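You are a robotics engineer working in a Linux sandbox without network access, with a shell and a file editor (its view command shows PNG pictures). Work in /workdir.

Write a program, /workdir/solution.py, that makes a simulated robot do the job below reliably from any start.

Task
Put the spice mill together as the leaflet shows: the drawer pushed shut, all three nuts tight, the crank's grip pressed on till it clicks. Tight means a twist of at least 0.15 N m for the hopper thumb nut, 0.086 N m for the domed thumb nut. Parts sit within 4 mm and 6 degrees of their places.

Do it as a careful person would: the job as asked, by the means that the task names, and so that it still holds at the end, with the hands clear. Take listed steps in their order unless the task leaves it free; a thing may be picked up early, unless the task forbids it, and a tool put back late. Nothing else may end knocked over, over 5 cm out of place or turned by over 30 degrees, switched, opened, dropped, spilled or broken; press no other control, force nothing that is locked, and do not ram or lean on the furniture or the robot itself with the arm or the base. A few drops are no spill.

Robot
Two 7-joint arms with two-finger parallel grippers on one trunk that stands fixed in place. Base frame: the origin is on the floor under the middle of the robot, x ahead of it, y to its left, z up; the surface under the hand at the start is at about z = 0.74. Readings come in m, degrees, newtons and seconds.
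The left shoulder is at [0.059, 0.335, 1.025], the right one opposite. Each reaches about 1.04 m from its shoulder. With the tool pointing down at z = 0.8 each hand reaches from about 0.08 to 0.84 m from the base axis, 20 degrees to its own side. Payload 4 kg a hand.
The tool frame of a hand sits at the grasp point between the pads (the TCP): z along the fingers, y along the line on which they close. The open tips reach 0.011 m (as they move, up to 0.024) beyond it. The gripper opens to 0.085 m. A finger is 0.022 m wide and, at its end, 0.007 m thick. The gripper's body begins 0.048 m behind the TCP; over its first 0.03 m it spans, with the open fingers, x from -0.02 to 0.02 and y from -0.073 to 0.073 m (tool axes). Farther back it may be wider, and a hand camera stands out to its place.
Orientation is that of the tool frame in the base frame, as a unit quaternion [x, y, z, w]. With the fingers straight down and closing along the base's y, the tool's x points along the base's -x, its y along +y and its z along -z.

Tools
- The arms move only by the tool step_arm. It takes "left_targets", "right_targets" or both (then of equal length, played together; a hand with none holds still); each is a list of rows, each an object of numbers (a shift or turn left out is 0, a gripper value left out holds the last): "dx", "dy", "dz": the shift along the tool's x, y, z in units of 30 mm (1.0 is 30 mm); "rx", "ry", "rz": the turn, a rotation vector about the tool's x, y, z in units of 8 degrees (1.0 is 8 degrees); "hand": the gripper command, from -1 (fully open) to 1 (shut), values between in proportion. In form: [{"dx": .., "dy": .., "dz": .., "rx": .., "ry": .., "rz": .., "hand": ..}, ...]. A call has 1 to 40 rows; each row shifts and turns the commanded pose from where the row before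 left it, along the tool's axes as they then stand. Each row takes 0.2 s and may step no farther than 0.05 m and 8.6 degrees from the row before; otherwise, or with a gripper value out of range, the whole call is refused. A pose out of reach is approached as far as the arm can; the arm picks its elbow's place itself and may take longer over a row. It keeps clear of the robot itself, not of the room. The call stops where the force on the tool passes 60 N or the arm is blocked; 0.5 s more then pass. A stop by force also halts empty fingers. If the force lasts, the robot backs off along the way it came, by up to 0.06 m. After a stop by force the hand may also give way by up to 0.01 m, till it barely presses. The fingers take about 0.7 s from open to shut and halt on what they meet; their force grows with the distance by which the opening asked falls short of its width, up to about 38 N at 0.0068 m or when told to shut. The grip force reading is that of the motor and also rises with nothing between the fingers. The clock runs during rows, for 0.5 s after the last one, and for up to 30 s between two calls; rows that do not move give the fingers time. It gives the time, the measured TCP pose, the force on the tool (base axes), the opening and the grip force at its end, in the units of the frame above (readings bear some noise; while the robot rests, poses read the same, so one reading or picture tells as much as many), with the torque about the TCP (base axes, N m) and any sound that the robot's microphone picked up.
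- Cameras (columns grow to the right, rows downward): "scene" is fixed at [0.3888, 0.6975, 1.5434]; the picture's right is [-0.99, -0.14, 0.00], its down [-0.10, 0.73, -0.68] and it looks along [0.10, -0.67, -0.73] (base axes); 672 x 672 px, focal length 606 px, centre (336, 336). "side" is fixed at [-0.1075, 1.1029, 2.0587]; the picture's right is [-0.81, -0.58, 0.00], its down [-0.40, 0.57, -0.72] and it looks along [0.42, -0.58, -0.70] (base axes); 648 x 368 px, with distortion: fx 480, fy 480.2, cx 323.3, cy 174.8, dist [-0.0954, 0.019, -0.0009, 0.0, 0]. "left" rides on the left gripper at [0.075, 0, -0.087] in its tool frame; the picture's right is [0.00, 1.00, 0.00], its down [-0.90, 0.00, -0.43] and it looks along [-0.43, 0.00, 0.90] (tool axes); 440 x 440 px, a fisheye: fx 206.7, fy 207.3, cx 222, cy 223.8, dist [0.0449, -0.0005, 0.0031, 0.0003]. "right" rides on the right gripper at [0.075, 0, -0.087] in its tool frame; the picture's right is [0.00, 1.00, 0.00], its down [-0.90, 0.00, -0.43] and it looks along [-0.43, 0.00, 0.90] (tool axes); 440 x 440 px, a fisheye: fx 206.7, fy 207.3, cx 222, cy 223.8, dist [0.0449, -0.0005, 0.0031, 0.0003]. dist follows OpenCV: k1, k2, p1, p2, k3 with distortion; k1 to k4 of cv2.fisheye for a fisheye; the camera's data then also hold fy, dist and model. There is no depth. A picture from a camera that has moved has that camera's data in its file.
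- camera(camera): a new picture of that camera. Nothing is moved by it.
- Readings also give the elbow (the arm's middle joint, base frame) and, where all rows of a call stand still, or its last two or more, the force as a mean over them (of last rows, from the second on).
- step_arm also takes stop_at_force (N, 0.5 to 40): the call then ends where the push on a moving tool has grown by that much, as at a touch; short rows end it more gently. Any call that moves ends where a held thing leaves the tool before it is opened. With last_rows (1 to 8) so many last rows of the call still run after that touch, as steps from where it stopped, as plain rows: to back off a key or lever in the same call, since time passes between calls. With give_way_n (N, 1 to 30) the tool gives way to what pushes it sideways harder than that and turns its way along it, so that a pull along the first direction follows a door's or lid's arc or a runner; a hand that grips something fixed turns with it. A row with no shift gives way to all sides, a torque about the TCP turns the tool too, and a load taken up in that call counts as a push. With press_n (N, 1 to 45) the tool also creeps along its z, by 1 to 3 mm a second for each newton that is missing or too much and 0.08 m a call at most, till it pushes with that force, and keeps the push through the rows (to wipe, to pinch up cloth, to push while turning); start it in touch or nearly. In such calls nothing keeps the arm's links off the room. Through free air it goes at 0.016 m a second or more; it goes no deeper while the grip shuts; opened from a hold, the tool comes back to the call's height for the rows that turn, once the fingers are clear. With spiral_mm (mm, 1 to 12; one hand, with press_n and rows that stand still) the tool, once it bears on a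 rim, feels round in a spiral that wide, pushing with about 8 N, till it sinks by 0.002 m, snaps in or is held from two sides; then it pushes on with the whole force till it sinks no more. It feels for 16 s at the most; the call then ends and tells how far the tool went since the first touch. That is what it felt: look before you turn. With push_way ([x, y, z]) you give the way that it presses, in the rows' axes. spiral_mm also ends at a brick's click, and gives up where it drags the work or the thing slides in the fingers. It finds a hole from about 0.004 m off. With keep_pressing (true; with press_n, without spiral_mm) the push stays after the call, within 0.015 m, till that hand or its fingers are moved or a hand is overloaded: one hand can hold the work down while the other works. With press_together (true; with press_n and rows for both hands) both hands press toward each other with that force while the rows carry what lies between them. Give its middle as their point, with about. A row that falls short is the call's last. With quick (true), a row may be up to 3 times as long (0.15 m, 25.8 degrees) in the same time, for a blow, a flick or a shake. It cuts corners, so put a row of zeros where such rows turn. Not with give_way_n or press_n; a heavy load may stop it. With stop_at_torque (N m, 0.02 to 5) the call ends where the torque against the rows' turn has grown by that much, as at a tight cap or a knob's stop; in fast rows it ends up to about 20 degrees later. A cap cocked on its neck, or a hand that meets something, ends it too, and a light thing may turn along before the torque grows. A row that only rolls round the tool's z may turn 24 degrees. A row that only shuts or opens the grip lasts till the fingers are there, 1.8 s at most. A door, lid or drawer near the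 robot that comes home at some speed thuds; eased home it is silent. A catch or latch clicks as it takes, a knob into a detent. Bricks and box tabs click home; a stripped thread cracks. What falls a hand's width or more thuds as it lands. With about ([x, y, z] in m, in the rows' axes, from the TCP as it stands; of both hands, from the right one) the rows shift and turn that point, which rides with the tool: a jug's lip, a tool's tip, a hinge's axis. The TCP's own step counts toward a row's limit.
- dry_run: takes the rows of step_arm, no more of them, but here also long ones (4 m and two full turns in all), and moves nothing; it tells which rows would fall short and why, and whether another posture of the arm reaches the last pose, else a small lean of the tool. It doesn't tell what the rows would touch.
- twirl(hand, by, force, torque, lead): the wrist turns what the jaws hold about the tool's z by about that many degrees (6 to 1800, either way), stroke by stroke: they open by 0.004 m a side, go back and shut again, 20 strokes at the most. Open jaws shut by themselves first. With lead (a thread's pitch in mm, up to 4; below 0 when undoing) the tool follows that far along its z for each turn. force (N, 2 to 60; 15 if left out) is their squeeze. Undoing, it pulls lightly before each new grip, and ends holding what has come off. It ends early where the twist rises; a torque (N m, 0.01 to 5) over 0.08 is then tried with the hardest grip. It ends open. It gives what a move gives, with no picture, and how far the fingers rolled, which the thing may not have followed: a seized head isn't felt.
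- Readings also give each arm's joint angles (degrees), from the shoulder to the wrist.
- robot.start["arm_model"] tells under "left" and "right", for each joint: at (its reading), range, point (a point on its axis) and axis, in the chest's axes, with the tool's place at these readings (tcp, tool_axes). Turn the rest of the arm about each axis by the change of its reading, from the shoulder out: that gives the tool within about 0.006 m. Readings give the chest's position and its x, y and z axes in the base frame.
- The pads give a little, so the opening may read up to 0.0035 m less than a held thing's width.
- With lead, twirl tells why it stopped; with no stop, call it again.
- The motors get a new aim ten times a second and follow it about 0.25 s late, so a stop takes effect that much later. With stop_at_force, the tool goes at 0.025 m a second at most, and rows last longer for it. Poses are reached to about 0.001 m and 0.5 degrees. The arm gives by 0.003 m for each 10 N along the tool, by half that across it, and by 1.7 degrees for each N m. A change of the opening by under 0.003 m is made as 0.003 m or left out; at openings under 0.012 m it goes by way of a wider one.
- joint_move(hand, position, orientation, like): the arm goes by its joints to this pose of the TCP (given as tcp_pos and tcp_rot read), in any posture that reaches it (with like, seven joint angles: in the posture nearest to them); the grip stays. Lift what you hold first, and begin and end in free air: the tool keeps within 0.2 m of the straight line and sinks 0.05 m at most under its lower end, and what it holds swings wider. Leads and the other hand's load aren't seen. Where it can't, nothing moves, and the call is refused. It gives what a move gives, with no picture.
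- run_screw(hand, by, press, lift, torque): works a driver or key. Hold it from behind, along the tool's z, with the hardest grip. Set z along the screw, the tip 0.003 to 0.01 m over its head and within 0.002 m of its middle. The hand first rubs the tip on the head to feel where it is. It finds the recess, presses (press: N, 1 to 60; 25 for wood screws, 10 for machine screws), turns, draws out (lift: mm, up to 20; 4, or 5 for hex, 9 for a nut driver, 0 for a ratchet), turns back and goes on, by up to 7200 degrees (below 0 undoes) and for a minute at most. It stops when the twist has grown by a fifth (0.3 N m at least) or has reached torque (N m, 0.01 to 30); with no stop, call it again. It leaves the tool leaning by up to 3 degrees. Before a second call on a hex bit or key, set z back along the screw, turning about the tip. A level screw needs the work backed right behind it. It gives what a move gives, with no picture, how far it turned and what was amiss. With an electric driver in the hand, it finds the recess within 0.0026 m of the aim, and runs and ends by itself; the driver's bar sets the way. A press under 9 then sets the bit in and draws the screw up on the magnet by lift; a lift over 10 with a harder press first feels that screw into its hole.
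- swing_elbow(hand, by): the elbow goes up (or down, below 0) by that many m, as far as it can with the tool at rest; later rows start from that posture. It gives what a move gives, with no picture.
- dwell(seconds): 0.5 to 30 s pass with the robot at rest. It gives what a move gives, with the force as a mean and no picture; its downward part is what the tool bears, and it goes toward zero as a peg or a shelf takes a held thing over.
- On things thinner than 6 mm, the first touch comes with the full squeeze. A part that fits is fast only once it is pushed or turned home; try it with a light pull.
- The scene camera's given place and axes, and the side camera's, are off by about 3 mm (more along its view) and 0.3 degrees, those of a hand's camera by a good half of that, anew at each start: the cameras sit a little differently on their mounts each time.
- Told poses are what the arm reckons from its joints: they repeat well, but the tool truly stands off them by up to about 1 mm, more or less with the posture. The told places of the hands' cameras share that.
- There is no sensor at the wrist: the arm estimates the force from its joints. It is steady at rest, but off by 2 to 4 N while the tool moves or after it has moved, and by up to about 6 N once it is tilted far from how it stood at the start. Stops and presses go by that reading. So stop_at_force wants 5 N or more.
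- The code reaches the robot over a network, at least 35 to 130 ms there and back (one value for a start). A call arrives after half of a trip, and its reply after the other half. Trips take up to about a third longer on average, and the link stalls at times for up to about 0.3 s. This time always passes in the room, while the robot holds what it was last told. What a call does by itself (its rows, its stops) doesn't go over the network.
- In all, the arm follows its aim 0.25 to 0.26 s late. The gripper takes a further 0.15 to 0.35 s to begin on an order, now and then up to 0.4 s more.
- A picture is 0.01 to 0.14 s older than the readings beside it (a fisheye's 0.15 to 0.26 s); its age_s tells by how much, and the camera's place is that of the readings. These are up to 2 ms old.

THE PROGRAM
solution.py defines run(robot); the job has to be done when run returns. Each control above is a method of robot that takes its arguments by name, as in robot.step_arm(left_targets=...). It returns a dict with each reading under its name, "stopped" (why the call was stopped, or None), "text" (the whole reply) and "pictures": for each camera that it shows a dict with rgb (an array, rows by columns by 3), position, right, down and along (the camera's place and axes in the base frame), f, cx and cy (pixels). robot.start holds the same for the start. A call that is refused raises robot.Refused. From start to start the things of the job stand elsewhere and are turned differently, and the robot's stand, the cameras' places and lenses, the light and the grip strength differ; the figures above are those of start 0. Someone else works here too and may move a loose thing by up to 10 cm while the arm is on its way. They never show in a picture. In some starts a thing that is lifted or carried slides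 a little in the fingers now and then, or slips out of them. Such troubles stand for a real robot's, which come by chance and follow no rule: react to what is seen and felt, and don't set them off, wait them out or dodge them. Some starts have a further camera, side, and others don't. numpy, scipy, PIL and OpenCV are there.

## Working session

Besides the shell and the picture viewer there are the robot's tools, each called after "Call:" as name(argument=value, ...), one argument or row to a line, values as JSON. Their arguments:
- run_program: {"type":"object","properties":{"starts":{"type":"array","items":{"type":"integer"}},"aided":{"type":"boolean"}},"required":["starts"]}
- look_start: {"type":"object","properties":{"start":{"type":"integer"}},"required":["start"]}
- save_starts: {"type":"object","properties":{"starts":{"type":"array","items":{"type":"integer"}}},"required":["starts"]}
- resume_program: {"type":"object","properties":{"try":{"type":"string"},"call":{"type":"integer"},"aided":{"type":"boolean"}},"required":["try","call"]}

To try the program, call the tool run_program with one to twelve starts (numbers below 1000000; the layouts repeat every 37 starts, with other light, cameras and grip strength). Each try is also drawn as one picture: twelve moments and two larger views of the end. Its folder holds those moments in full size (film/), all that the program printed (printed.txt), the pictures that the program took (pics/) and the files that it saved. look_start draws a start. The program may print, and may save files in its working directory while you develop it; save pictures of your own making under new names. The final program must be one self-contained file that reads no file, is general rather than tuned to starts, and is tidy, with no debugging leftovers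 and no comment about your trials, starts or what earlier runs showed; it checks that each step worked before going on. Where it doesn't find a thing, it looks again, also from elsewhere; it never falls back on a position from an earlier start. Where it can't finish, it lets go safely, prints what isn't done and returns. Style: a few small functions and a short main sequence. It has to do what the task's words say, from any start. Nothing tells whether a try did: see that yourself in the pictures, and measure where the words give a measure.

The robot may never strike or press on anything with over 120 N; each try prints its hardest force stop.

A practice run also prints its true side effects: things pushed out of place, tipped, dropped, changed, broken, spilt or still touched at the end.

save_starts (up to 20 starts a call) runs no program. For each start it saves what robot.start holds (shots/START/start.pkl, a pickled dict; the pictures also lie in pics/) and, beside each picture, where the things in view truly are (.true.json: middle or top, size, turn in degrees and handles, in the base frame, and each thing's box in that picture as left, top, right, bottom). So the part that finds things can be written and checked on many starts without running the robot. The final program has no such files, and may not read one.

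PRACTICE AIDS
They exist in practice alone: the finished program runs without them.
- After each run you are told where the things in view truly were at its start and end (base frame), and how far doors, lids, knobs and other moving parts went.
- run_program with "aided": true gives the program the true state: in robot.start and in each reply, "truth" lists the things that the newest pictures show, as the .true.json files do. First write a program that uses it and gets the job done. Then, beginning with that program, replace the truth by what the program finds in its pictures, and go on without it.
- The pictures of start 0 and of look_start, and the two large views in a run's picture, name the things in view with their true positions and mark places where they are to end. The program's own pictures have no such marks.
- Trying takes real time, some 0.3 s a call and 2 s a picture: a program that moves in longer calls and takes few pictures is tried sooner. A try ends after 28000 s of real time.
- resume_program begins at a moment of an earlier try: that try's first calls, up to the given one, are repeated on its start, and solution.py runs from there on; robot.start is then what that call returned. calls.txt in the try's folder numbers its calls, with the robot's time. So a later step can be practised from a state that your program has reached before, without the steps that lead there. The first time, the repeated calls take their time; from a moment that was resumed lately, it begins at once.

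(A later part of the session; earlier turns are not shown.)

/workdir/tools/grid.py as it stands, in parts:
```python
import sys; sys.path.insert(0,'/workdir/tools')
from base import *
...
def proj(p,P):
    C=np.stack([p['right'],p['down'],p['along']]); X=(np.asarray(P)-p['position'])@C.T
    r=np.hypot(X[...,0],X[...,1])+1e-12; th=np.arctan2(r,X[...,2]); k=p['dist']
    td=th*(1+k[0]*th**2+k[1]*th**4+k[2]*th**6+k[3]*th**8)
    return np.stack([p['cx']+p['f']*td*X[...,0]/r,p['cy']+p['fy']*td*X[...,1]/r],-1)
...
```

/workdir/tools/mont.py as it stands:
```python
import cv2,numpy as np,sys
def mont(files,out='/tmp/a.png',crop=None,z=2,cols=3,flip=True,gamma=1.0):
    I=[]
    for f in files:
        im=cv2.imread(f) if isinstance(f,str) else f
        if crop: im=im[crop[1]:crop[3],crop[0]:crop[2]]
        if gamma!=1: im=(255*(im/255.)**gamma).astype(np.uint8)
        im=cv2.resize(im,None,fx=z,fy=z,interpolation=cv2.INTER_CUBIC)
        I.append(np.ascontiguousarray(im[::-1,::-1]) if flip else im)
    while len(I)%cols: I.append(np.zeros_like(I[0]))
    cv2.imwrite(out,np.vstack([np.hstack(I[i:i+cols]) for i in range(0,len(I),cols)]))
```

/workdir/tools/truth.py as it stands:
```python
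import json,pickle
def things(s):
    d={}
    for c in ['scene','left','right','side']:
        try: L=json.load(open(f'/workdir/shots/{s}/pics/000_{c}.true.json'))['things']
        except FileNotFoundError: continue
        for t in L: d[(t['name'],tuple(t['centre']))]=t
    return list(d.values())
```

```bash
cd /workdir; mkdir -p src; cat > src/a_geometry.py <<'E'
"""Assembles the spice mill. Lengths are in mm, angles in degrees, poses are 4 x 4 matrices."""
import itertools
import re

import cv2
import numpy as np
from scipy import ndimage
from scipy.spatial import cKDTree
from scipy.spatial.transform import Rotation

# ---------------------------------------------------------------- poses

X, Y, Z = np.eye(3)


def unit(v):
    return v / (np.linalg.norm(v, axis=-1, keepdims=True) + 1e-12)


def shift(x=0.0, y=0.0, z=0.0):
    pose = np.eye(4)
    pose[:3, 3] = x, y, z
    return pose


def turn(axis, degrees):
    pose = np.eye(4)
    pose[:3, :3] = Rotation.from_rotvec(np.radians(degrees) * np.asarray(axis, float)).as_matrix()
    return pose


def inv(pose):
    return np.linalg.inv(pose)


def apply(pose, points):
    return np.asarray(points, float) @ pose[:3, :3].T + pose[:3, 3]


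def rotvec(pose):
    return np.degrees(Rotation.from_matrix(pose[:3, :3]).as_rotvec())


def tilt_of(pose):
    return np.degrees(np.arccos(np.clip(pose[2, 2], -1, 1)))


def heading(vector):
    return np.degrees(np.arctan2(vector[1], vector[0]))


def wrap(angle, period=360):
    return (angle + period / 2) % period - period / 2


def upright(pose):
    """The pose with its z axis set vertical by the shortest turn."""
    level = turn(unit(np.cross(pose[:3, 2], Z)), tilt_of(pose)) @ pose
    level[:3, 3] = pose[:3, 3]
    return level


# ---------------------------------------------------------------- shapes

class Box:
    bands = ()

    def __init__(self, x, y, z):
        self.low, self.high = np.array([x, y, z], float).T

    def inside(self, points):
        return np.all((points >= self.low) & (points <= self.high), -1)

    def creases(self, spacing):
        """Points on the edges, each with the normals of the two faces that meet there."""
        middle, half, axes = (self.low + self.high) / 2, (self.high - self.low) / 2, np.eye(3)
        for k, a, b in itertools.product(range(3), (-1, 1), (-1, 1)):
            count = max(1, round(2 * half[k] / spacing))
            along = (np.arange(count)[:, None] + 0.5) / count * 2 - 1
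            first, second = a * axes[k - 1], b * axes[k - 2]
            for point in middle + half * (along * axes[k] + first + second):
                yield point, first, second


class Lathe:
    """A turned solid; its profile runs anticlockwise through (radius, height) pairs."""

    def __init__(self, profile, pose=np.eye(4)):
        self.profile, self.pose = np.array(profile, float).reshape(-1, 2), pose
        ends = np.roll(self.profile, -1, 0)
        self.normals = unit(ends - self.profile) @ [[0, -1], [1, 0]]
        self.bands = [band for band in zip(self.profile, ends, self.normals) if band[2][0] > 0.1]
        r, z = self.profile[:, 0].max(), self.profile[:, 1]
        corners = apply(pose, [[-r, -r, z.min()], [r, r, z.max()]])
        self.low, self.high = corners.min(0), corners.max(0)

    def inside(self, points):
        local = apply(inv(self.pose), points)
        r, z, odd = np.hypot(local[..., 0], local[..., 1]), local[..., 2], False
        for (r0, z0), (r1, z1) in zip(self.profile, np.roll(self.profile, -1, 0)):
            if z0 != z1:
                odd = odd ^ (((z0 > z) != (z1 > z)) & (r < r0 + (z - z0) * (r1 - r0) / (z1 - z0)))
        return odd

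    def creases(self, spacing):
        for (r, z), first, second in zip(self.profile, np.roll(self.normals, 1, 0), self.normals):
            count = max(10, round(2 * np.pi * r / spacing)) if r > 0 else 0
            for angle in np.linspace(0, 2 * np.pi, count, endpoint=False):
                plane = np.array([[np.cos(angle), np.sin(angle), 0], Z]) @ self.pose[:3, :3].T
                yield (r, z) @ plane + self.pose[:3, 3], first @ plane, second @ plane

    def contour(self, eye, spacing):
        """Where the view from eye grazes the round faces: points, tangents and normals."""
        e = apply(inv(self.pose), eye)
        for start, end, normal in self.bands:
            cosine = (start[0] - normal[1] * (e[2] - start[1]) / normal[0]) / (np.hypot(e[0], e[1]) + 1e-9)
            count = max(1, round(np.hypot(*(end - start)) / spacing))
            for side in (-1, 1) if abs(cosine) < 1 else ():
                angle = np.arctan2(e[1], e[0]) + side * np.arccos(cosine)
                plane = np.array([[np.cos(angle), np.sin(angle), 0], Z]) @ self.pose[:3, :3].T
                points = (start + (np.arange(count)[:, None] + 0.5) / count * (end - start)) @ plane
                yield np.stack(np.broadcast_arrays(points + self.pose[:3, 3], unit(end - start) @ plane,
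                                                   normal @ plane), 1)


def tube(inner, outer, low, high, pose=np.eye(4)):
    return Lathe([inner, low, outer, low, outer, high, inner, high], pose)


class Shape:
    """A union of boxes and turned solids that tells which of its edges an eye sees."""

    def __init__(self, *solids, spacing=2.0, cell=0.5):
        self.solids, self.spacing, self.cell = solids, spacing, cell
        self.low = np.min([s.low for s in solids], 0) - 1.25 * cell
        self.high = np.max([s.high for s in solids], 0) + 2 * cell
        points, first, second = np.array([c for s in solids for c in s.creases(spacing)]).transpose(1, 0, 2)
        outward = unit(first + second)
        flush = self.inside(points + 0.2 * first - 0.1 * second) | self.inside(points + 0.2 * second - 0.1 * first)
        square = np.abs(np.sum(first * second, 1)) < 0.3
        real = ~(flush & square) | self.inside(points + 0.2 * outward)
        self.edges = np.stack([points, unit(np.cross(first, second)), outward], 1)[real]
        self.faces = np.stack([first, second], 1)[real]
        self.cells = np.zeros(np.ceil((self.high - self.low) / cell).astype(int), bool)
        for solid in solids:
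            part = tuple(map(slice, *(((np.array([solid.low, solid.high]) - self.low) / cell).astype(int) + [[0], [1]])))
            self.cells[part] |= solid.inside(self.low + cell * (np.moveaxis(np.mgrid[part], 0, -1) + 0.5))

    def inside(self, points):
        return np.any([s.inside(points) for s in self.solids], 0)

    def hides(self, points, eye):
        """Which points lie behind or in this shape, seen from eye."""
        rays = eye - points
        length = np.linalg.norm(rays, axis=1, keepdims=True)
        rays = rays / length + 1e-9
        bounds = np.stack([self.low - points, self.high - points]) / rays
        near, far = np.maximum(bounds.min(0).max(1), 1.5 * self.cell), np.minimum(bounds.max(0).min(1), length[:, 0])
        hit = near < far
        if hit.any():
            steps = near[hit, None] + (far - near)[hit, None] * np.linspace(0, 1, 48) ** 1.5
            index = (points[hit, None] + steps[..., None] * rays[hit, None] - self.low) / self.cell
            index = np.clip(index.astype(int), 0, np.array(self.cells.shape) - 1)
            hit[hit] = self.cells[index[..., 0], index[..., 1], index[..., 2]].any(1)
        return hit

    def outline(self, eye):
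        """The visible edge points with their tangents and outward directions, and which of them bound the shape."""
        facing = np.einsum('nkj,nj->nk', self.faces, unit(eye - self.edges[:, 0])) > 0.03
        sharp = np.sum(self.faces[:, 0] * self.faces[:, 1], 1) < 0.75
        shown = np.where(sharp, facing.any(1), facing.sum(1) == 1)
        edges = np.concatenate([self.edges[shown]] + [
            line for s in self.solids if s.bands for line in s.contour(eye, self.spacing)])
        lifted = edges[:, 0] + 1.2 * self.cell * edges[:, 2]
        seen = ~self.hides(lifted, eye)
        buried = ~seen & self.inside(lifted)
        if buried.any():
            seen[buried] = ~self.hides(edges[buried, 0] + 3 * self.cell * unit(eye - edges[buried, 0]), eye)
        return edges[seen]
E
python3 -c "
import sys; sys.path.insert(0,'tools')
from grid import *
I=[]
for f in ['runs/006_start35/hopper_thumb_nut0_left0.pkl','runs/006_start30/crank_grip0_right0.pkl']:
    d=pickle.load(open(f,'rb')); p=d['pic']; t,R=d[d['hand']]
    im=cv2.resize((255*(p['rgb'][240:330,90:170,::-1]/255.)**0.5).astype(np.uint8),None,fx=7,fy=7,interpolation=cv2.INTER_CUBIC)
    for x in (-11,11):
      for y in (-42.5,-49.5):
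        for z in (11,-26.5):
          u=(proj(p,t+R@np.array([x,y,z])/1000)-[90,240]+0.5)*7; cv2.circle(im,tuple(int(v) for v in u),3,(0,0,255),-1)
    I.append(im)
cv2.imwrite('/tmp/a.png',np.hstack(I))
"
```

```text
Traceback (most recent call last):
  File "<string>", line 6, in <module>
    d=pickle.load(open(f,'rb')); p=d['pic']; t,R=d[d['hand']]
                  ~~~~^^^^^^^^
FileNotFoundError: [Errno 2] No such file or directory: 'runs/006_start30/crank_grip0_right0.pkl'
```

View /tmp/a.png

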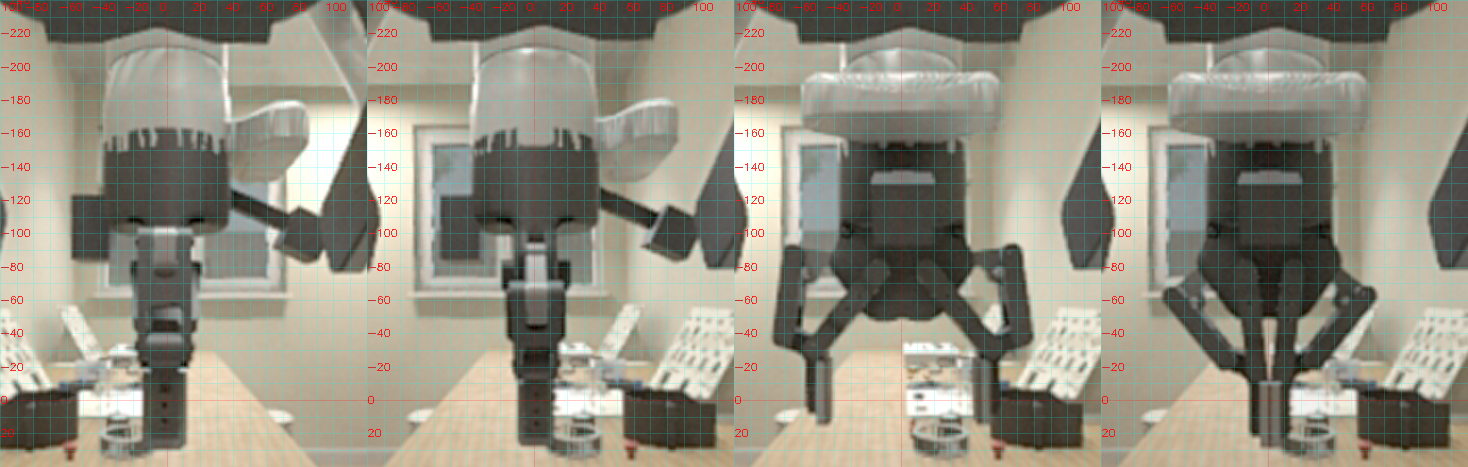

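```bash
cd /workdir; ls runs/006_start30/*.pkl | xargs -n1 basename | sed 's/.pkl//' | tr '\n' ' '; python3 -c "
import sys; sys.path.insert(0,'tools')
from grid import *
I=[]
for f in ['runs/006_start35/hopper_thumb_nut0_left0.pkl','runs/006_start30/mill_crank0_right0.pkl']:
    d=pickle.load(open(f,'rb')); p=d['pic']; t,R=d[d['hand']]
    im=cv2.resize((255*(p['rgb'][245:325,90:170,::-1]/255.)**0.5).astype(np.uint8),None,fx=6,fy=6,interpolation=cv2.INTER_CUBIC)
    for x in (-11,11):
      for y in (-42.5,-49.5):
        for z in (11,-26.5):
          u=(proj(p,t+R@np.array([x,y,z])/1000)-[90,245]+0.5)*6; cv2.circle(im,tuple(int(v) for v in u),3,(0,0,255),-1)
    I.append(im)
cv2.imwrite('/tmp/a.png',np.hstack(I))
"
```

```text
crank_grip0_right3 crank_grip0_right5 domed_thumb_nut0_right0 domed_thumb_nut0_right1 domed_thumb_nut0_right2 domed_thumb_nut0_right4 domed_thumb_nut0_right5 grinding_ring0_left0 grinding_ring0_left2 grinding_ring0_left3 grinding_ring0_left4 grinding_ring0_left5 hopper0_right0 hopper0_right1 hopper0_right2 hopper0_right3 hopper0_right4 hopper0_right5 hopper_thumb_nut0_left0 hopper_thumb_nut0_left1 hopper_thumb_nut0_left2 hopper_thumb_nut0_left3 hopper_thumb_nut0_left4 mill_case0_left0 mill_case0_left1 mill_case0_left2 mill_case0_left3 mill_case0_left4 mill_case0_right0 mill_case0_right1 mill_case0_right2 mill_case0_right4 mill_case0_right5 mill_crank0_right0 mill_crank0_right1 mill_crank0_right2 mill_crank0_right3 mill_crank0_right5 mill_drawer0_left0 mill_drawer0_left2 mill_drawer0_left3 mill_drawer0_left5 mill_spindle0_left0 mill_spindle0_left1 mill_spindle0_left2 mill_spindle0_left3 mill_spindle0_left4 
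```

View /tmp/a.png

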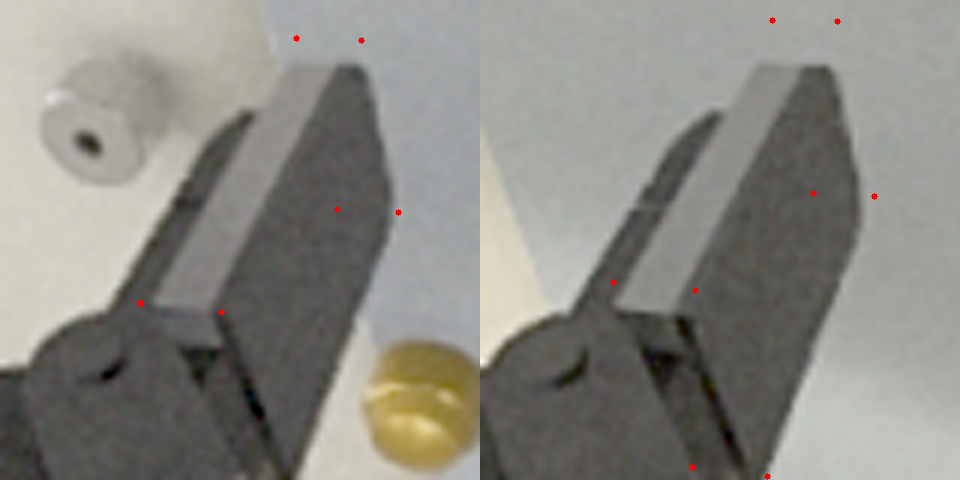

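```bash
cd /workdir; cat > src/c_vision.py <<'E'

# ---------------------------------------------------------------- pictures

OPPONENT = np.array([[1, 1, 1], [2.4, -2.4, 0], [1.2, 1.2, -2.4]], np.float32).T / 3


class View:
    """A picture of a hand's fisheye camera, with the pose of that camera and of the hand."""

    def __init__(self, picture, pose, tool, opening):
        self.pose, self.tool, self.opening, self.eye, self.from_base = pose, tool, opening, pose[:3, 3], inv(pose)
        self.focal, self.centre = np.array([picture["f"], picture["fy"]]), np.array([picture["cx"], picture["cy"]])
        self.bend = np.append(picture["dist"][::-1], 1.0)
        self.rgb = cv2.GaussianBlur(picture["rgb"].astype(np.float32), (0, 0), 0.5)
        self.image = self.rgb @ OPPONENT
        self.free = np.zeros(self.rgb.shape[:2], np.uint8)
        self.free[4:-4, 4:-4] = 1
        self.free &= cv2.circle(np.zeros_like(self.free), tuple(self.centre.astype(int)), 240, 1, -1)

    def project(self, points):
        local = apply(self.from_base, points)
        radius = np.hypot(local[..., :1], local[..., 1:2]) + 1e-9
        angle = np.minimum(np.arctan2(radius, local[..., 2:]), 1.6)
        return self.centre + self.focal * local[..., :2] / radius * angle * np.polyval(self.bend, angle ** 2)

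    def shows(self, pixels):
        index = np.clip(np.rint(pixels).astype(int), 0, np.array(self.free.shape[::-1]) - 1)
        return self.free[index[..., 1], index[..., 0]] > 0

    def sample(self, image, pixels):
        pixels = pixels.astype(np.float32)
        return cv2.remap(image, pixels[..., 0], pixels[..., 1], cv2.INTER_CUBIC, borderMode=cv2.BORDER_REPLICATE)

    def edges(self, shape, pose, others=()):
        """The edge points of a shape, in its own frame, that this picture should show."""
        edges = shape.outline(apply(inv(pose), self.eye))
        points = apply(pose, edges[:, 0])
        seen = self.shows(self.project(points))
        for other, place in others:
            if seen.any():
                seen[seen] = ~other.hides(apply(inv(place), points[seen]), apply(inv(place), self.eye))
        return edges[seen]

    def probe(self, edges, pose, reach):
        """For each edge point: its pixel, its normal, and the offset and contrast of the nearest edge across it."""
        pixels = self.project(apply(pose, edges[:, 0]))
        along = unit(self.project(apply(pose, edges[:, 0] + 0.1 * edges[:, 1])) - pixels)
        normal = along @ [[0, 1], [-1, 0]]
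        offsets = np.arange(-reach - 1, reach + 1.1, 0.5)
        line = pixels[:, None] + offsets[:, None] * normal[:, None]
        before, middle, after = (self.sample(self.image, line + k * along[:, None]) for k in (-1, 0, 1))
        level = middle[:, 1:-1, 0] + 25
        across = np.linalg.norm((before + middle + after)[:, 2:] - (before + middle + after)[:, :-2], axis=2) / 3
        slope = across / level
        left, peak, right = across[:, :-2], across[:, 1:-1], across[:, 2:]
        contrast = (slope - np.linalg.norm(after - before, axis=2)[:, 1:-1] / 2 / level)[:, 1:-1]
        merit = np.sqrt(np.clip(contrast, 0, 0.15)) * np.exp(-(offsets[2:-2] / reach) ** 2)
        merit *= (peak >= left) & (peak > right)
        best = np.arange(len(edges)), merit.argmax(1)
        fine = 0.25 * (left - right)[best] / np.minimum((left + right - 2 * peak)[best], -1e-6)
        return pixels, normal, offsets[2:-2][best[1]] + np.clip(fine, -0.5, 0.5), contrast[best] * (merit[best] > 0)


def nudged(pose, step):
    """The pose shifted, and turned about its own origin, by a step given in the base frame."""
    moved = turn(step[3:], 1) @ pose
    moved[:3, 3] = pose[:3, 3] + step[:3]
    return moved


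def fit(shape, pose, views, slack, others=(), reaches=(5, 4, 3, 2, 2, 1.5), axes=np.eye(3)):
    """Draws a shape onto the edges in the views; slack is how far it may shift along and turn about the axes."""
    frame = np.kron(np.eye(2), axes)
    prior, total = frame @ np.diag(1 / np.square(slack)) @ frame.T, np.zeros(6)
    for count, reach in enumerate(reaches):
        if count % 3 == 0:
            outlines = [(view, view.edges(shape, pose, others)) for view in views]
        rows, gaps, weights = [np.zeros((0, 6))], [[]], [[]]
        for view, edges in outlines:
            if len(edges):
                pixels, normal, offset, contrast = view.probe(edges, pose, reach)
                points = apply(pose, edges[:, 0])
                pull = np.sum((view.project(points + 0.1 * np.eye(3)[:, None]) - pixels) * normal, 2).T / 0.1
                rows.append(np.hstack([pull, np.radians(np.cross(points - pose[:3, 3], pull))]))
                gaps.append(offset)
                weights.append(np.clip(contrast / 0.06 - 0.15, 0, 1))
        rows, gaps, weights, step = np.vstack(rows), np.concatenate(gaps), np.concatenate(weights), np.zeros(6)
        for width in (reach, reach / 2, reach / 3, reach / 3):
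            trust = weights / (1 + ((gaps - rows @ step) / width) ** 2) ** 2 / width ** 2 / 4
            step = np.linalg.solve(rows.T * trust @ rows + prior, rows.T * trust @ gaps - prior @ total)
        pose, total = nudged(pose, step), total + step
    return pose


def support(shape, pose, views, others=()):
    """The share of the shape's edges that the views show, and the number of edge points tested."""
    found = [[]]
    for view in views:
        edges = view.edges(shape, pose, others)
        if len(edges):
            _, _, offset, contrast = view.probe(edges, pose, 1.5)
            found.append(np.clip(contrast / 0.05 - 0.15, 0, 1) * np.exp(-(offset / 1.1) ** 2))
    found = np.concatenate(found)
    return found.sum() / (len(found) + 5), len(found)
E
cat > tools/dev.py <<'E'
import sys,pickle,glob,os,time,json
sys.path.insert(0,'/workdir/tools')
from mont import mont
from truth import things
for f in ['a_geometry','b_parts','c_vision']:
    if os.path.exists(f'/workdir/src/{f}.py'): exec(compile(open(f'/workdir/src/{f}.py').read(),f,'exec'))
np.set_printoptions(precision=2,suppress=True,linewidth=200)
MOUNT=np.eye(4); MOUNT[:3,:3]=np.stack([[0,1,0],unit(np.array([-0.903,0,-0.43])),unit(np.array([-0.43,0,0.903]))],1); MOUNT[:3,3]=75,0,-87.3
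def mkview(p,tcp,w,off=(0,0,0)):
    C=np.eye(4); C[:3,:3]=Rotation.from_matrix(np.stack([p['right'],p['down'],p['along']],1)).as_matrix()
    T=C@inv(MOUNT); T[:3,3]=np.array(tcp)*1000
    v=View(p,T@shift(*off)@MOUNT,T,w*1000); v.raw=p['rgb']; return v
def overlay(v,items,half=None,size=480,gamma=0.7,centre=None):
    pts=[v.project(apply(p,v.edges(s,p)[:,0])) for s,p in items]
    a=np.vstack(pts); c=(a.min(0)+a.max(0))/2 if centre is None else np.array(centre)
    half=half or (a.max(0)-a.min(0)).max()/2+6; z=size/2/half
    M=np.array([[-z,0,size/2+z*c[0]],[0,-z,size/2+z*c[1]]])
    im=cv2.warpAffine((255*(v.raw[:,:,::-1]/255.)**gamma).astype(np.uint8),M,(size,size),flags=cv2.INTER_CUBIC)
    for u in a@M[:,:2].T+M[:,2]: cv2.circle(im,(int(round(u[0]*8)),int(round(u[1]*8))),7,(0,0,255),-1,cv2.LINE_AA,3)
    return im
def save(I,cols=3,out='/tmp/a.png'): mont(I,out=out,z=1,cols=cols,flip=False)
E
cat > /tmp/t.py <<'E'
exec(open('/workdir/tools/dev.py').read())
res=[];I=[]
for s in range(37):
    st=pickle.load(open(f'/workdir/shots/{s}/start.pkl','rb'))
    for h in ['left','right']:
        v=mkview(st['pictures'][h],st[h+'_tcp_pos'],st[h+'_grip_width'])
        w=85.2/2
        if not res: P=Shape(Box((-11,11),(w,w+6.5),(-26.5,10)),Box((-11,11),(-w-6.5,-w),(-26.5,10)))
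        p=fit(P,v.tool,[v],[3,3,3,.01,.01,.01])
        d=(inv(v.tool)@p)[:3,3]; res.append(np.r_[d,support(P,p,[v])[0],(inv(v.tool)@np.r_[st['pictures'][h]['position']*1000,1])[:3]-MOUNT[:3,3]])
        if s in(0,5,9) and h=='left': I.append(overlay(v,[(P,p)],half=45,centre=(130,285)))
res=np.array(res); print(res[:10]); print(res.mean(0),res.std(0)); save(I)
E
python3 /tmp/t.py
```

```text
[[-1.07 -0.83  0.8   0.49  0.71  0.63  0.02]
 [-0.95  1.64  0.51  0.54 -0.04  0.87 -0.17]
 [ 2.93  0.34 -2.47  0.76  0.66  0.57  0.09]
 [ 0.85  0.09 -0.19  0.59  0.14  1.17 -0.35]
 [-1.09 -1.39  2.02  0.74  0.52 -0.86  0.72]
 [ 0.7   0.12 -2.    0.69  0.84 -0.34 -0.27]
 [ 3.17 -0.5  -1.79  0.73 -0.23  0.82 -0.01]
 [ 0.85 -0.24  1.09  0.66 -0.51  0.25 -0.59]
 [ 0.93 -1.53 -0.59  0.72  1.3  -0.18  0.1 ]
 [-2.3  -0.1   0.21  0.55  1.16  0.29 -0.44]]
[ 0.11 -0.19  0.44  0.65 -0.13  0.09 -0.16] [1.25 0.98 1.47 0.09 0.71 0.62 0.29]
```

View /tmp/a.png

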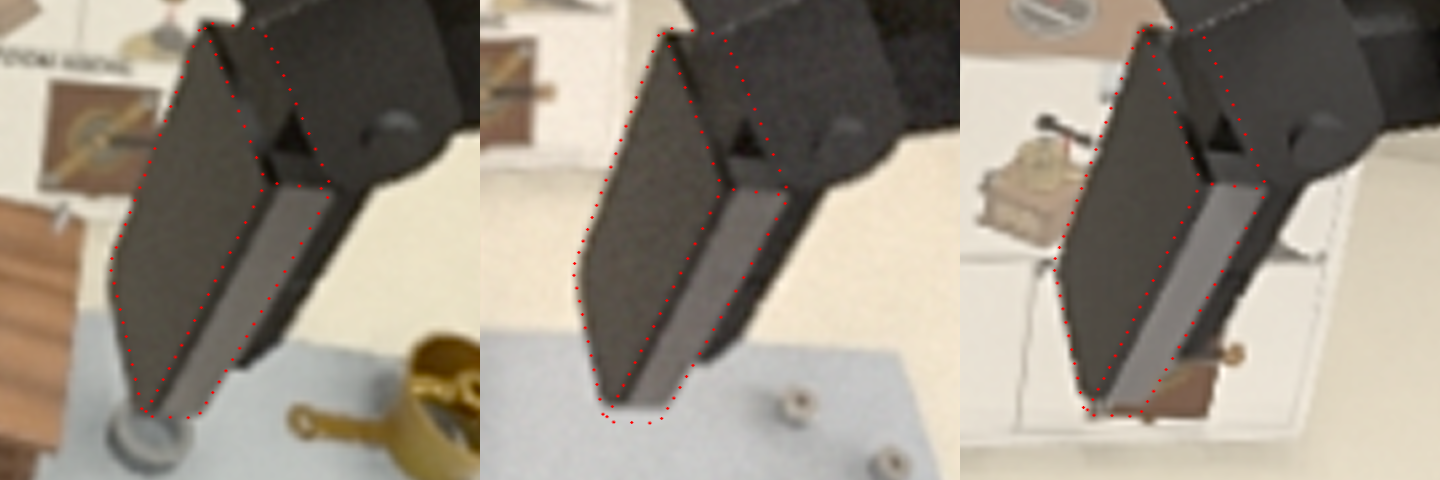

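```bash
cd /workdir; cat >> src/a_geometry.py <<'E'


class Wire:
    """Straight edges that are always in sight, each given by its two ends."""

    def __init__(self, lines, spacing):
        self.edges = np.array([(point, unit(end - start), 0 * end) for start, end in np.array(lines, float)
                               for point in np.linspace(start, end, round(np.linalg.norm(end - start) / spacing) + 1)])

    def outline(self, eye):
        return self.edges
E
cat > /tmp/t.py <<'E'
exec(open('/workdir/tools/dev.py').read())
V=[]
for s in range(37):
    st=pickle.load(open(f'/workdir/shots/{s}/start.pkl','rb'))
    for h in ['left','right']: V.append(mkview(st['pictures'][h],st[h+'_tcp_pos'],st[h+'_grip_width']))
L=np.array([[[-11,43,-24],[-11,43,6]],[[-6,43,10],[6,43,10]],[[11,44.5,8],[11,48,8]],[[11,49.5,-24],[11,49.5,6]],[[11,43.5,-24],[11,43.5,6]],[[11,44.5,-26.5],[11,48.5,-26.5]]],float)
free=[1,2,2,1,1,2]
def wire(L): return Wire(np.concatenate([L,L*[1,-1,1]]),1.0)
for it in range(6):
    W=wire(L); P=[fit(W,v.tool,[v],[2,2,2,.01,.01,.01]) for v in V]
    D=np.array([(inv(v.tool)@p)[:3,3] for v,p in zip(V,P)]); m=np.median(D,0) if it<3 else D.mean(0)
    print(D.mean(0),D.std(0),np.percentile([support(W,p,[v])[0] for v,p in zip(V,P)],[0,10,50]))
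    out=[]
    for k in range(6):
        r=[]
        for sg in(1,-1):
            w=Wire(L[k:k+1]*[1,sg,1],1.0); e=np.eye(3)[free[k]]*[1,sg,1]
            for v,p in zip(V,P):
                px,n,o,c=v.probe(w.edges,p,3)
                J=np.sum((v.project(apply(p,w.edges[:,0]+0.1*e))-px)*n,1)/0.1
                if (c>0.05).sum()>2: r.append(np.median((o/J)[c>0.05]))
        out.append((np.median(r),1.48*np.median(np.abs(r-np.median(r))),len(r))); L[k,:,free[k]]+=np.median(r)
    L+=m*[1,0,1]
print(np.array(out)); print(L.reshape(6,6))
sup=[support(W,p,[v])[0] for v,p in zip(V,P)]
save([overlay(V[i],[(W,P[i])],half=110,centre=(222,285)) for i in np.argsort(sup)[[0,1,37]]])
E
python3 /tmp/t.py
```

```text
[-0.28 -0.18  0.86] [1.29 0.99 1.54] [0.38 0.68 0.71]
[ 0.08 -0.17 -0.07] [1.31 0.98 1.88] [0.42 0.89 0.93]
[ 0.06 -0.17 -0.14] [1.31 0.98 1.87] [0.41 0.88 0.93]
[ 0.06 -0.17 -0.15] [1.31 0.98 1.88] [0.41 0.88 0.93]
[ 0.   -0.17 -0.03] [1.31 0.98 1.87] [0.41 0.88 0.93]
[ 0.   -0.17 -0.01] [1.31 0.98 1.87] [0.41 0.88 0.93]
[[ -0.     0.06 145.  ]
 [  0.     0.3  144.  ]
 [  0.01   0.23 139.  ]
 [ -0.     0.04 148.  ]
 [  0.     0.05 145.  ]
 [  0.     0.13 143.  ]]
[[-11.24  42.93 -23.38 -11.24  42.93   6.62]
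 [ -6.24  43.    11.96   5.76  43.    11.96]
 [ 10.76  44.5    8.34  10.76  48.     8.34]
 [ 10.76  49.52 -23.38  10.76  49.52   6.62]
 [ 10.76  44.32 -23.38  10.76  44.32   6.62]
 [ 10.76  44.5  -25.96  10.76  48.5  -25.96]]
```

```bash
cd /workdir; cat > src/b_parts.py <<'E'


# ---------------------------------------------------------------- the hand

PAD_EDGES = np.array([[-11, 42.93, -23.4, -11, 42.93, 6.6], [-6, 43, 11.96, 6, 43, 11.96], [11, 44.5, 8.34, 11, 48, 8.34],
                      [11, 49.52, -23.4, 11, 49.52, 6.6], [11, 44.32, -23.4, 11, 44.32, 6.6],
                      [11, 44.5, -25.96, 11, 48.5, -25.96]]).reshape(-1, 2, 3)
OPEN_PADS = Wire(np.concatenate([PAD_EDGES, PAD_EDGES * [1, -1, 1]]), 1.0)
E
cat >> tools/dev.py <<'E'
_cal={}
def rawload(f,off=(0,0,0)):
    d=pickle.load(open(f,'rb')); h=d['hand']; v=mkview(d['pic'],d[h][0],d['w'+h[0]],off); v.hand=h; v.name=os.path.basename(f)[:-4]
    cv2.fillPoly(v.free,[np.array([[0,440],[0,340],[60,300],[105,290],[130,250],[155,250],[160,280],[140,325],[165,350],[280,350],[305,325],[285,280],[290,250],[315,250],[340,290],[385,300],[440,340],[440,440]])],0)
    return v
def load(run,pat):
    if run not in _cal:
        _cal[run]={}
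        for h in ['left','right']:
            D=[]
            for f in sorted(glob.glob(f'/workdir/runs/{run}/*_{h}?.pkl'))[::3]:
                v=rawload(f); v.free[:]=1; p=fit(OPEN_PADS,v.tool,[v],[3,3,3,.01,.01,.01]); D.append((inv(v.tool)@p)[:3,3])
            _cal[run][h]=-np.median(D,0); 
    return [rawload(f,_cal[run]['left' if '_left' in f else 'right']) for f in sorted(glob.glob(f'/workdir/runs/{run}/{pat}*.pkl'))]
def rect(v,T,ur,vr,z=5,grid=10,gamma=0.6):
    a=np.arange(ur[0],ur[1],1/z); b=np.arange(vr[1],vr[0],-1/z)
    uv=v.project(apply(T,np.stack(np.broadcast_arrays(a[None],b[:,None],0),-1))).astype(np.float32)
    im=cv2.remap(v.raw[:,:,::-1].copy(),uv[...,0],uv[...,1],cv2.INTER_CUBIC)
    im=(255*(im/255.)**gamma).astype(np.uint8); g=im.copy()
    for x in np.arange(np.ceil(ur[0]/grid),ur[1]/grid):
        i=int(round((x*grid-ur[0])*z)); cv2.line(g,(i,0),(i,len(b)),(255,255,0),1); cv2.putText(im,str(int(x*grid)),(i-8,10),0,0.35,(0,0,255),1)
    for x in np.arange(np.ceil(vr[0]/grid),vr[1]/grid):
        i=int(round((vr[1]-x*grid)*z)); cv2.line(g,(0,i),(len(a),i),(255,255,0),1); cv2.putText(im,str(int(x*grid)),(0,i+3),0,0.35,(0,0,255),1)
    return cv2.addWeighted(im,0.85,g,0.15,0)
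def facing(v,p):
    d=v.eye-p; return shift(*p)@turn(Z,heading(d)+90)@turn(X,90)
E
cat > /tmp/t.py <<'E'
exec(open('/workdir/tools/dev.py').read())
V={v.name[11:]:v for v in load('006_start30','mill_case')}; print(_cal)
C=shift(563,18,752)@turn(Z,-106)
a=rect(V['right1'],C@shift(0,-70,0)@turn(X,90),(-80,80),(-10,100),z=4.5)
b=rect(V['right4'],C@shift(0,0,70),(-80,80),(-80,80),z=4.5)
b=b[-a.shape[0]-120:-120]
save([a,b],2)
E
python3 /tmp/t.py
```

```text
{'006_start30': {'left': array([-2.73, -0.85,  1.95]), 'right': array([1.48, 1.05, 0.28])}}
```

View /tmp/a.png

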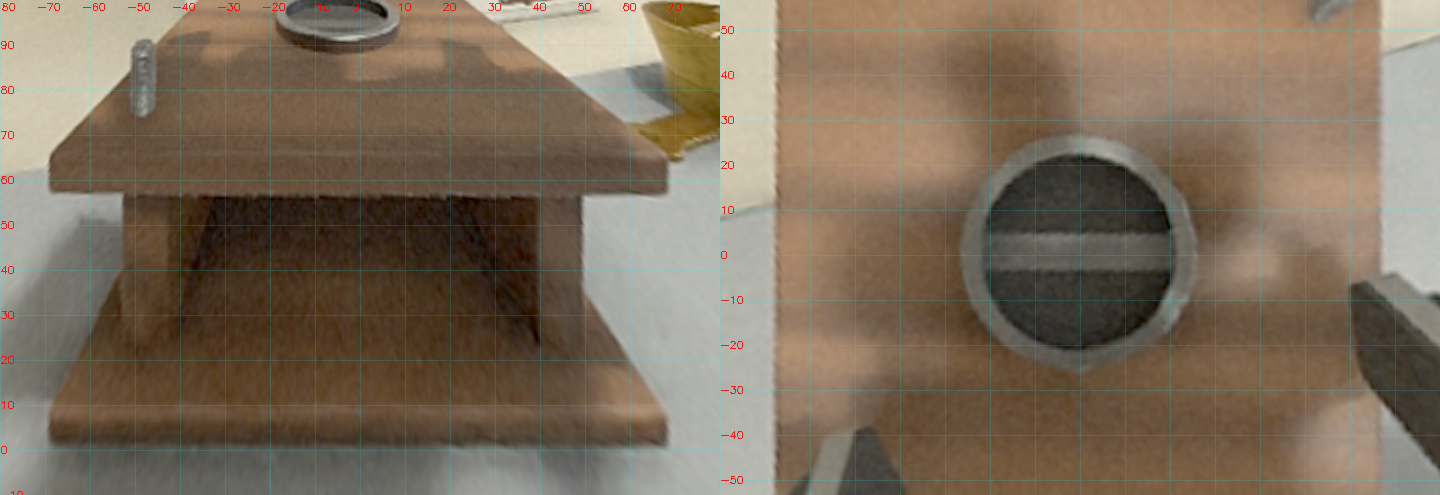

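```bash
cd /workdir; cat > /tmp/t.py <<'E'
exec(open('/workdir/tools/dev.py').read())
def G(run,n): return {v.name[-1]:v for v in load(run,n)}
A='006_start30';B='006_start35'
I=[]
V=G(A,'mill_spindle'); I.append(rect(V['3'],facing(V['3'],[599,212,752]),(-20,20),(-15,95),z=5))
V=G(B,'mill_spindle'); print(V.keys()); k='1' if '1' in V else '3'; I.append(rect(V[k],facing(V[k],[476,134,752]),(-20,20),(-15,95),z=5))
V=G(A,'hopper0'); I.append(rect(V['1'],shift(541,-212,752)@turn(Z,-89)@turn(X,90),(-20,90),(-30,80),z=5))
I.append(rect(V['4'],shift(541,-212,752+52)@turn(Z,-89),(-55,55),(-55,55),z=5))
top=np.hstack(I); I=[]
V=G(A,'mill_crank'); I.append(rect(V['0'],shift(351,-151,770)@turn(Z,-92),(-60,60),(-35,35),z=5))
I.append(rect(V['1'],shift(351,-151,760)@turn(Z,-92)@turn(X,90),(-60,60),(-35,35),z=5))
V=G(A,'domed'); I.append(rect(V['1'],facing(V['1'],[438,33,752]),(-30,30),(-25,45),z=5))
cv2.imwrite('/tmp/a.png',np.vstack([top,np.hstack(I)]))
E
python3 /tmp/t.py
```

```text
dict_keys(['0', '2', '3', '4', '5'])
```

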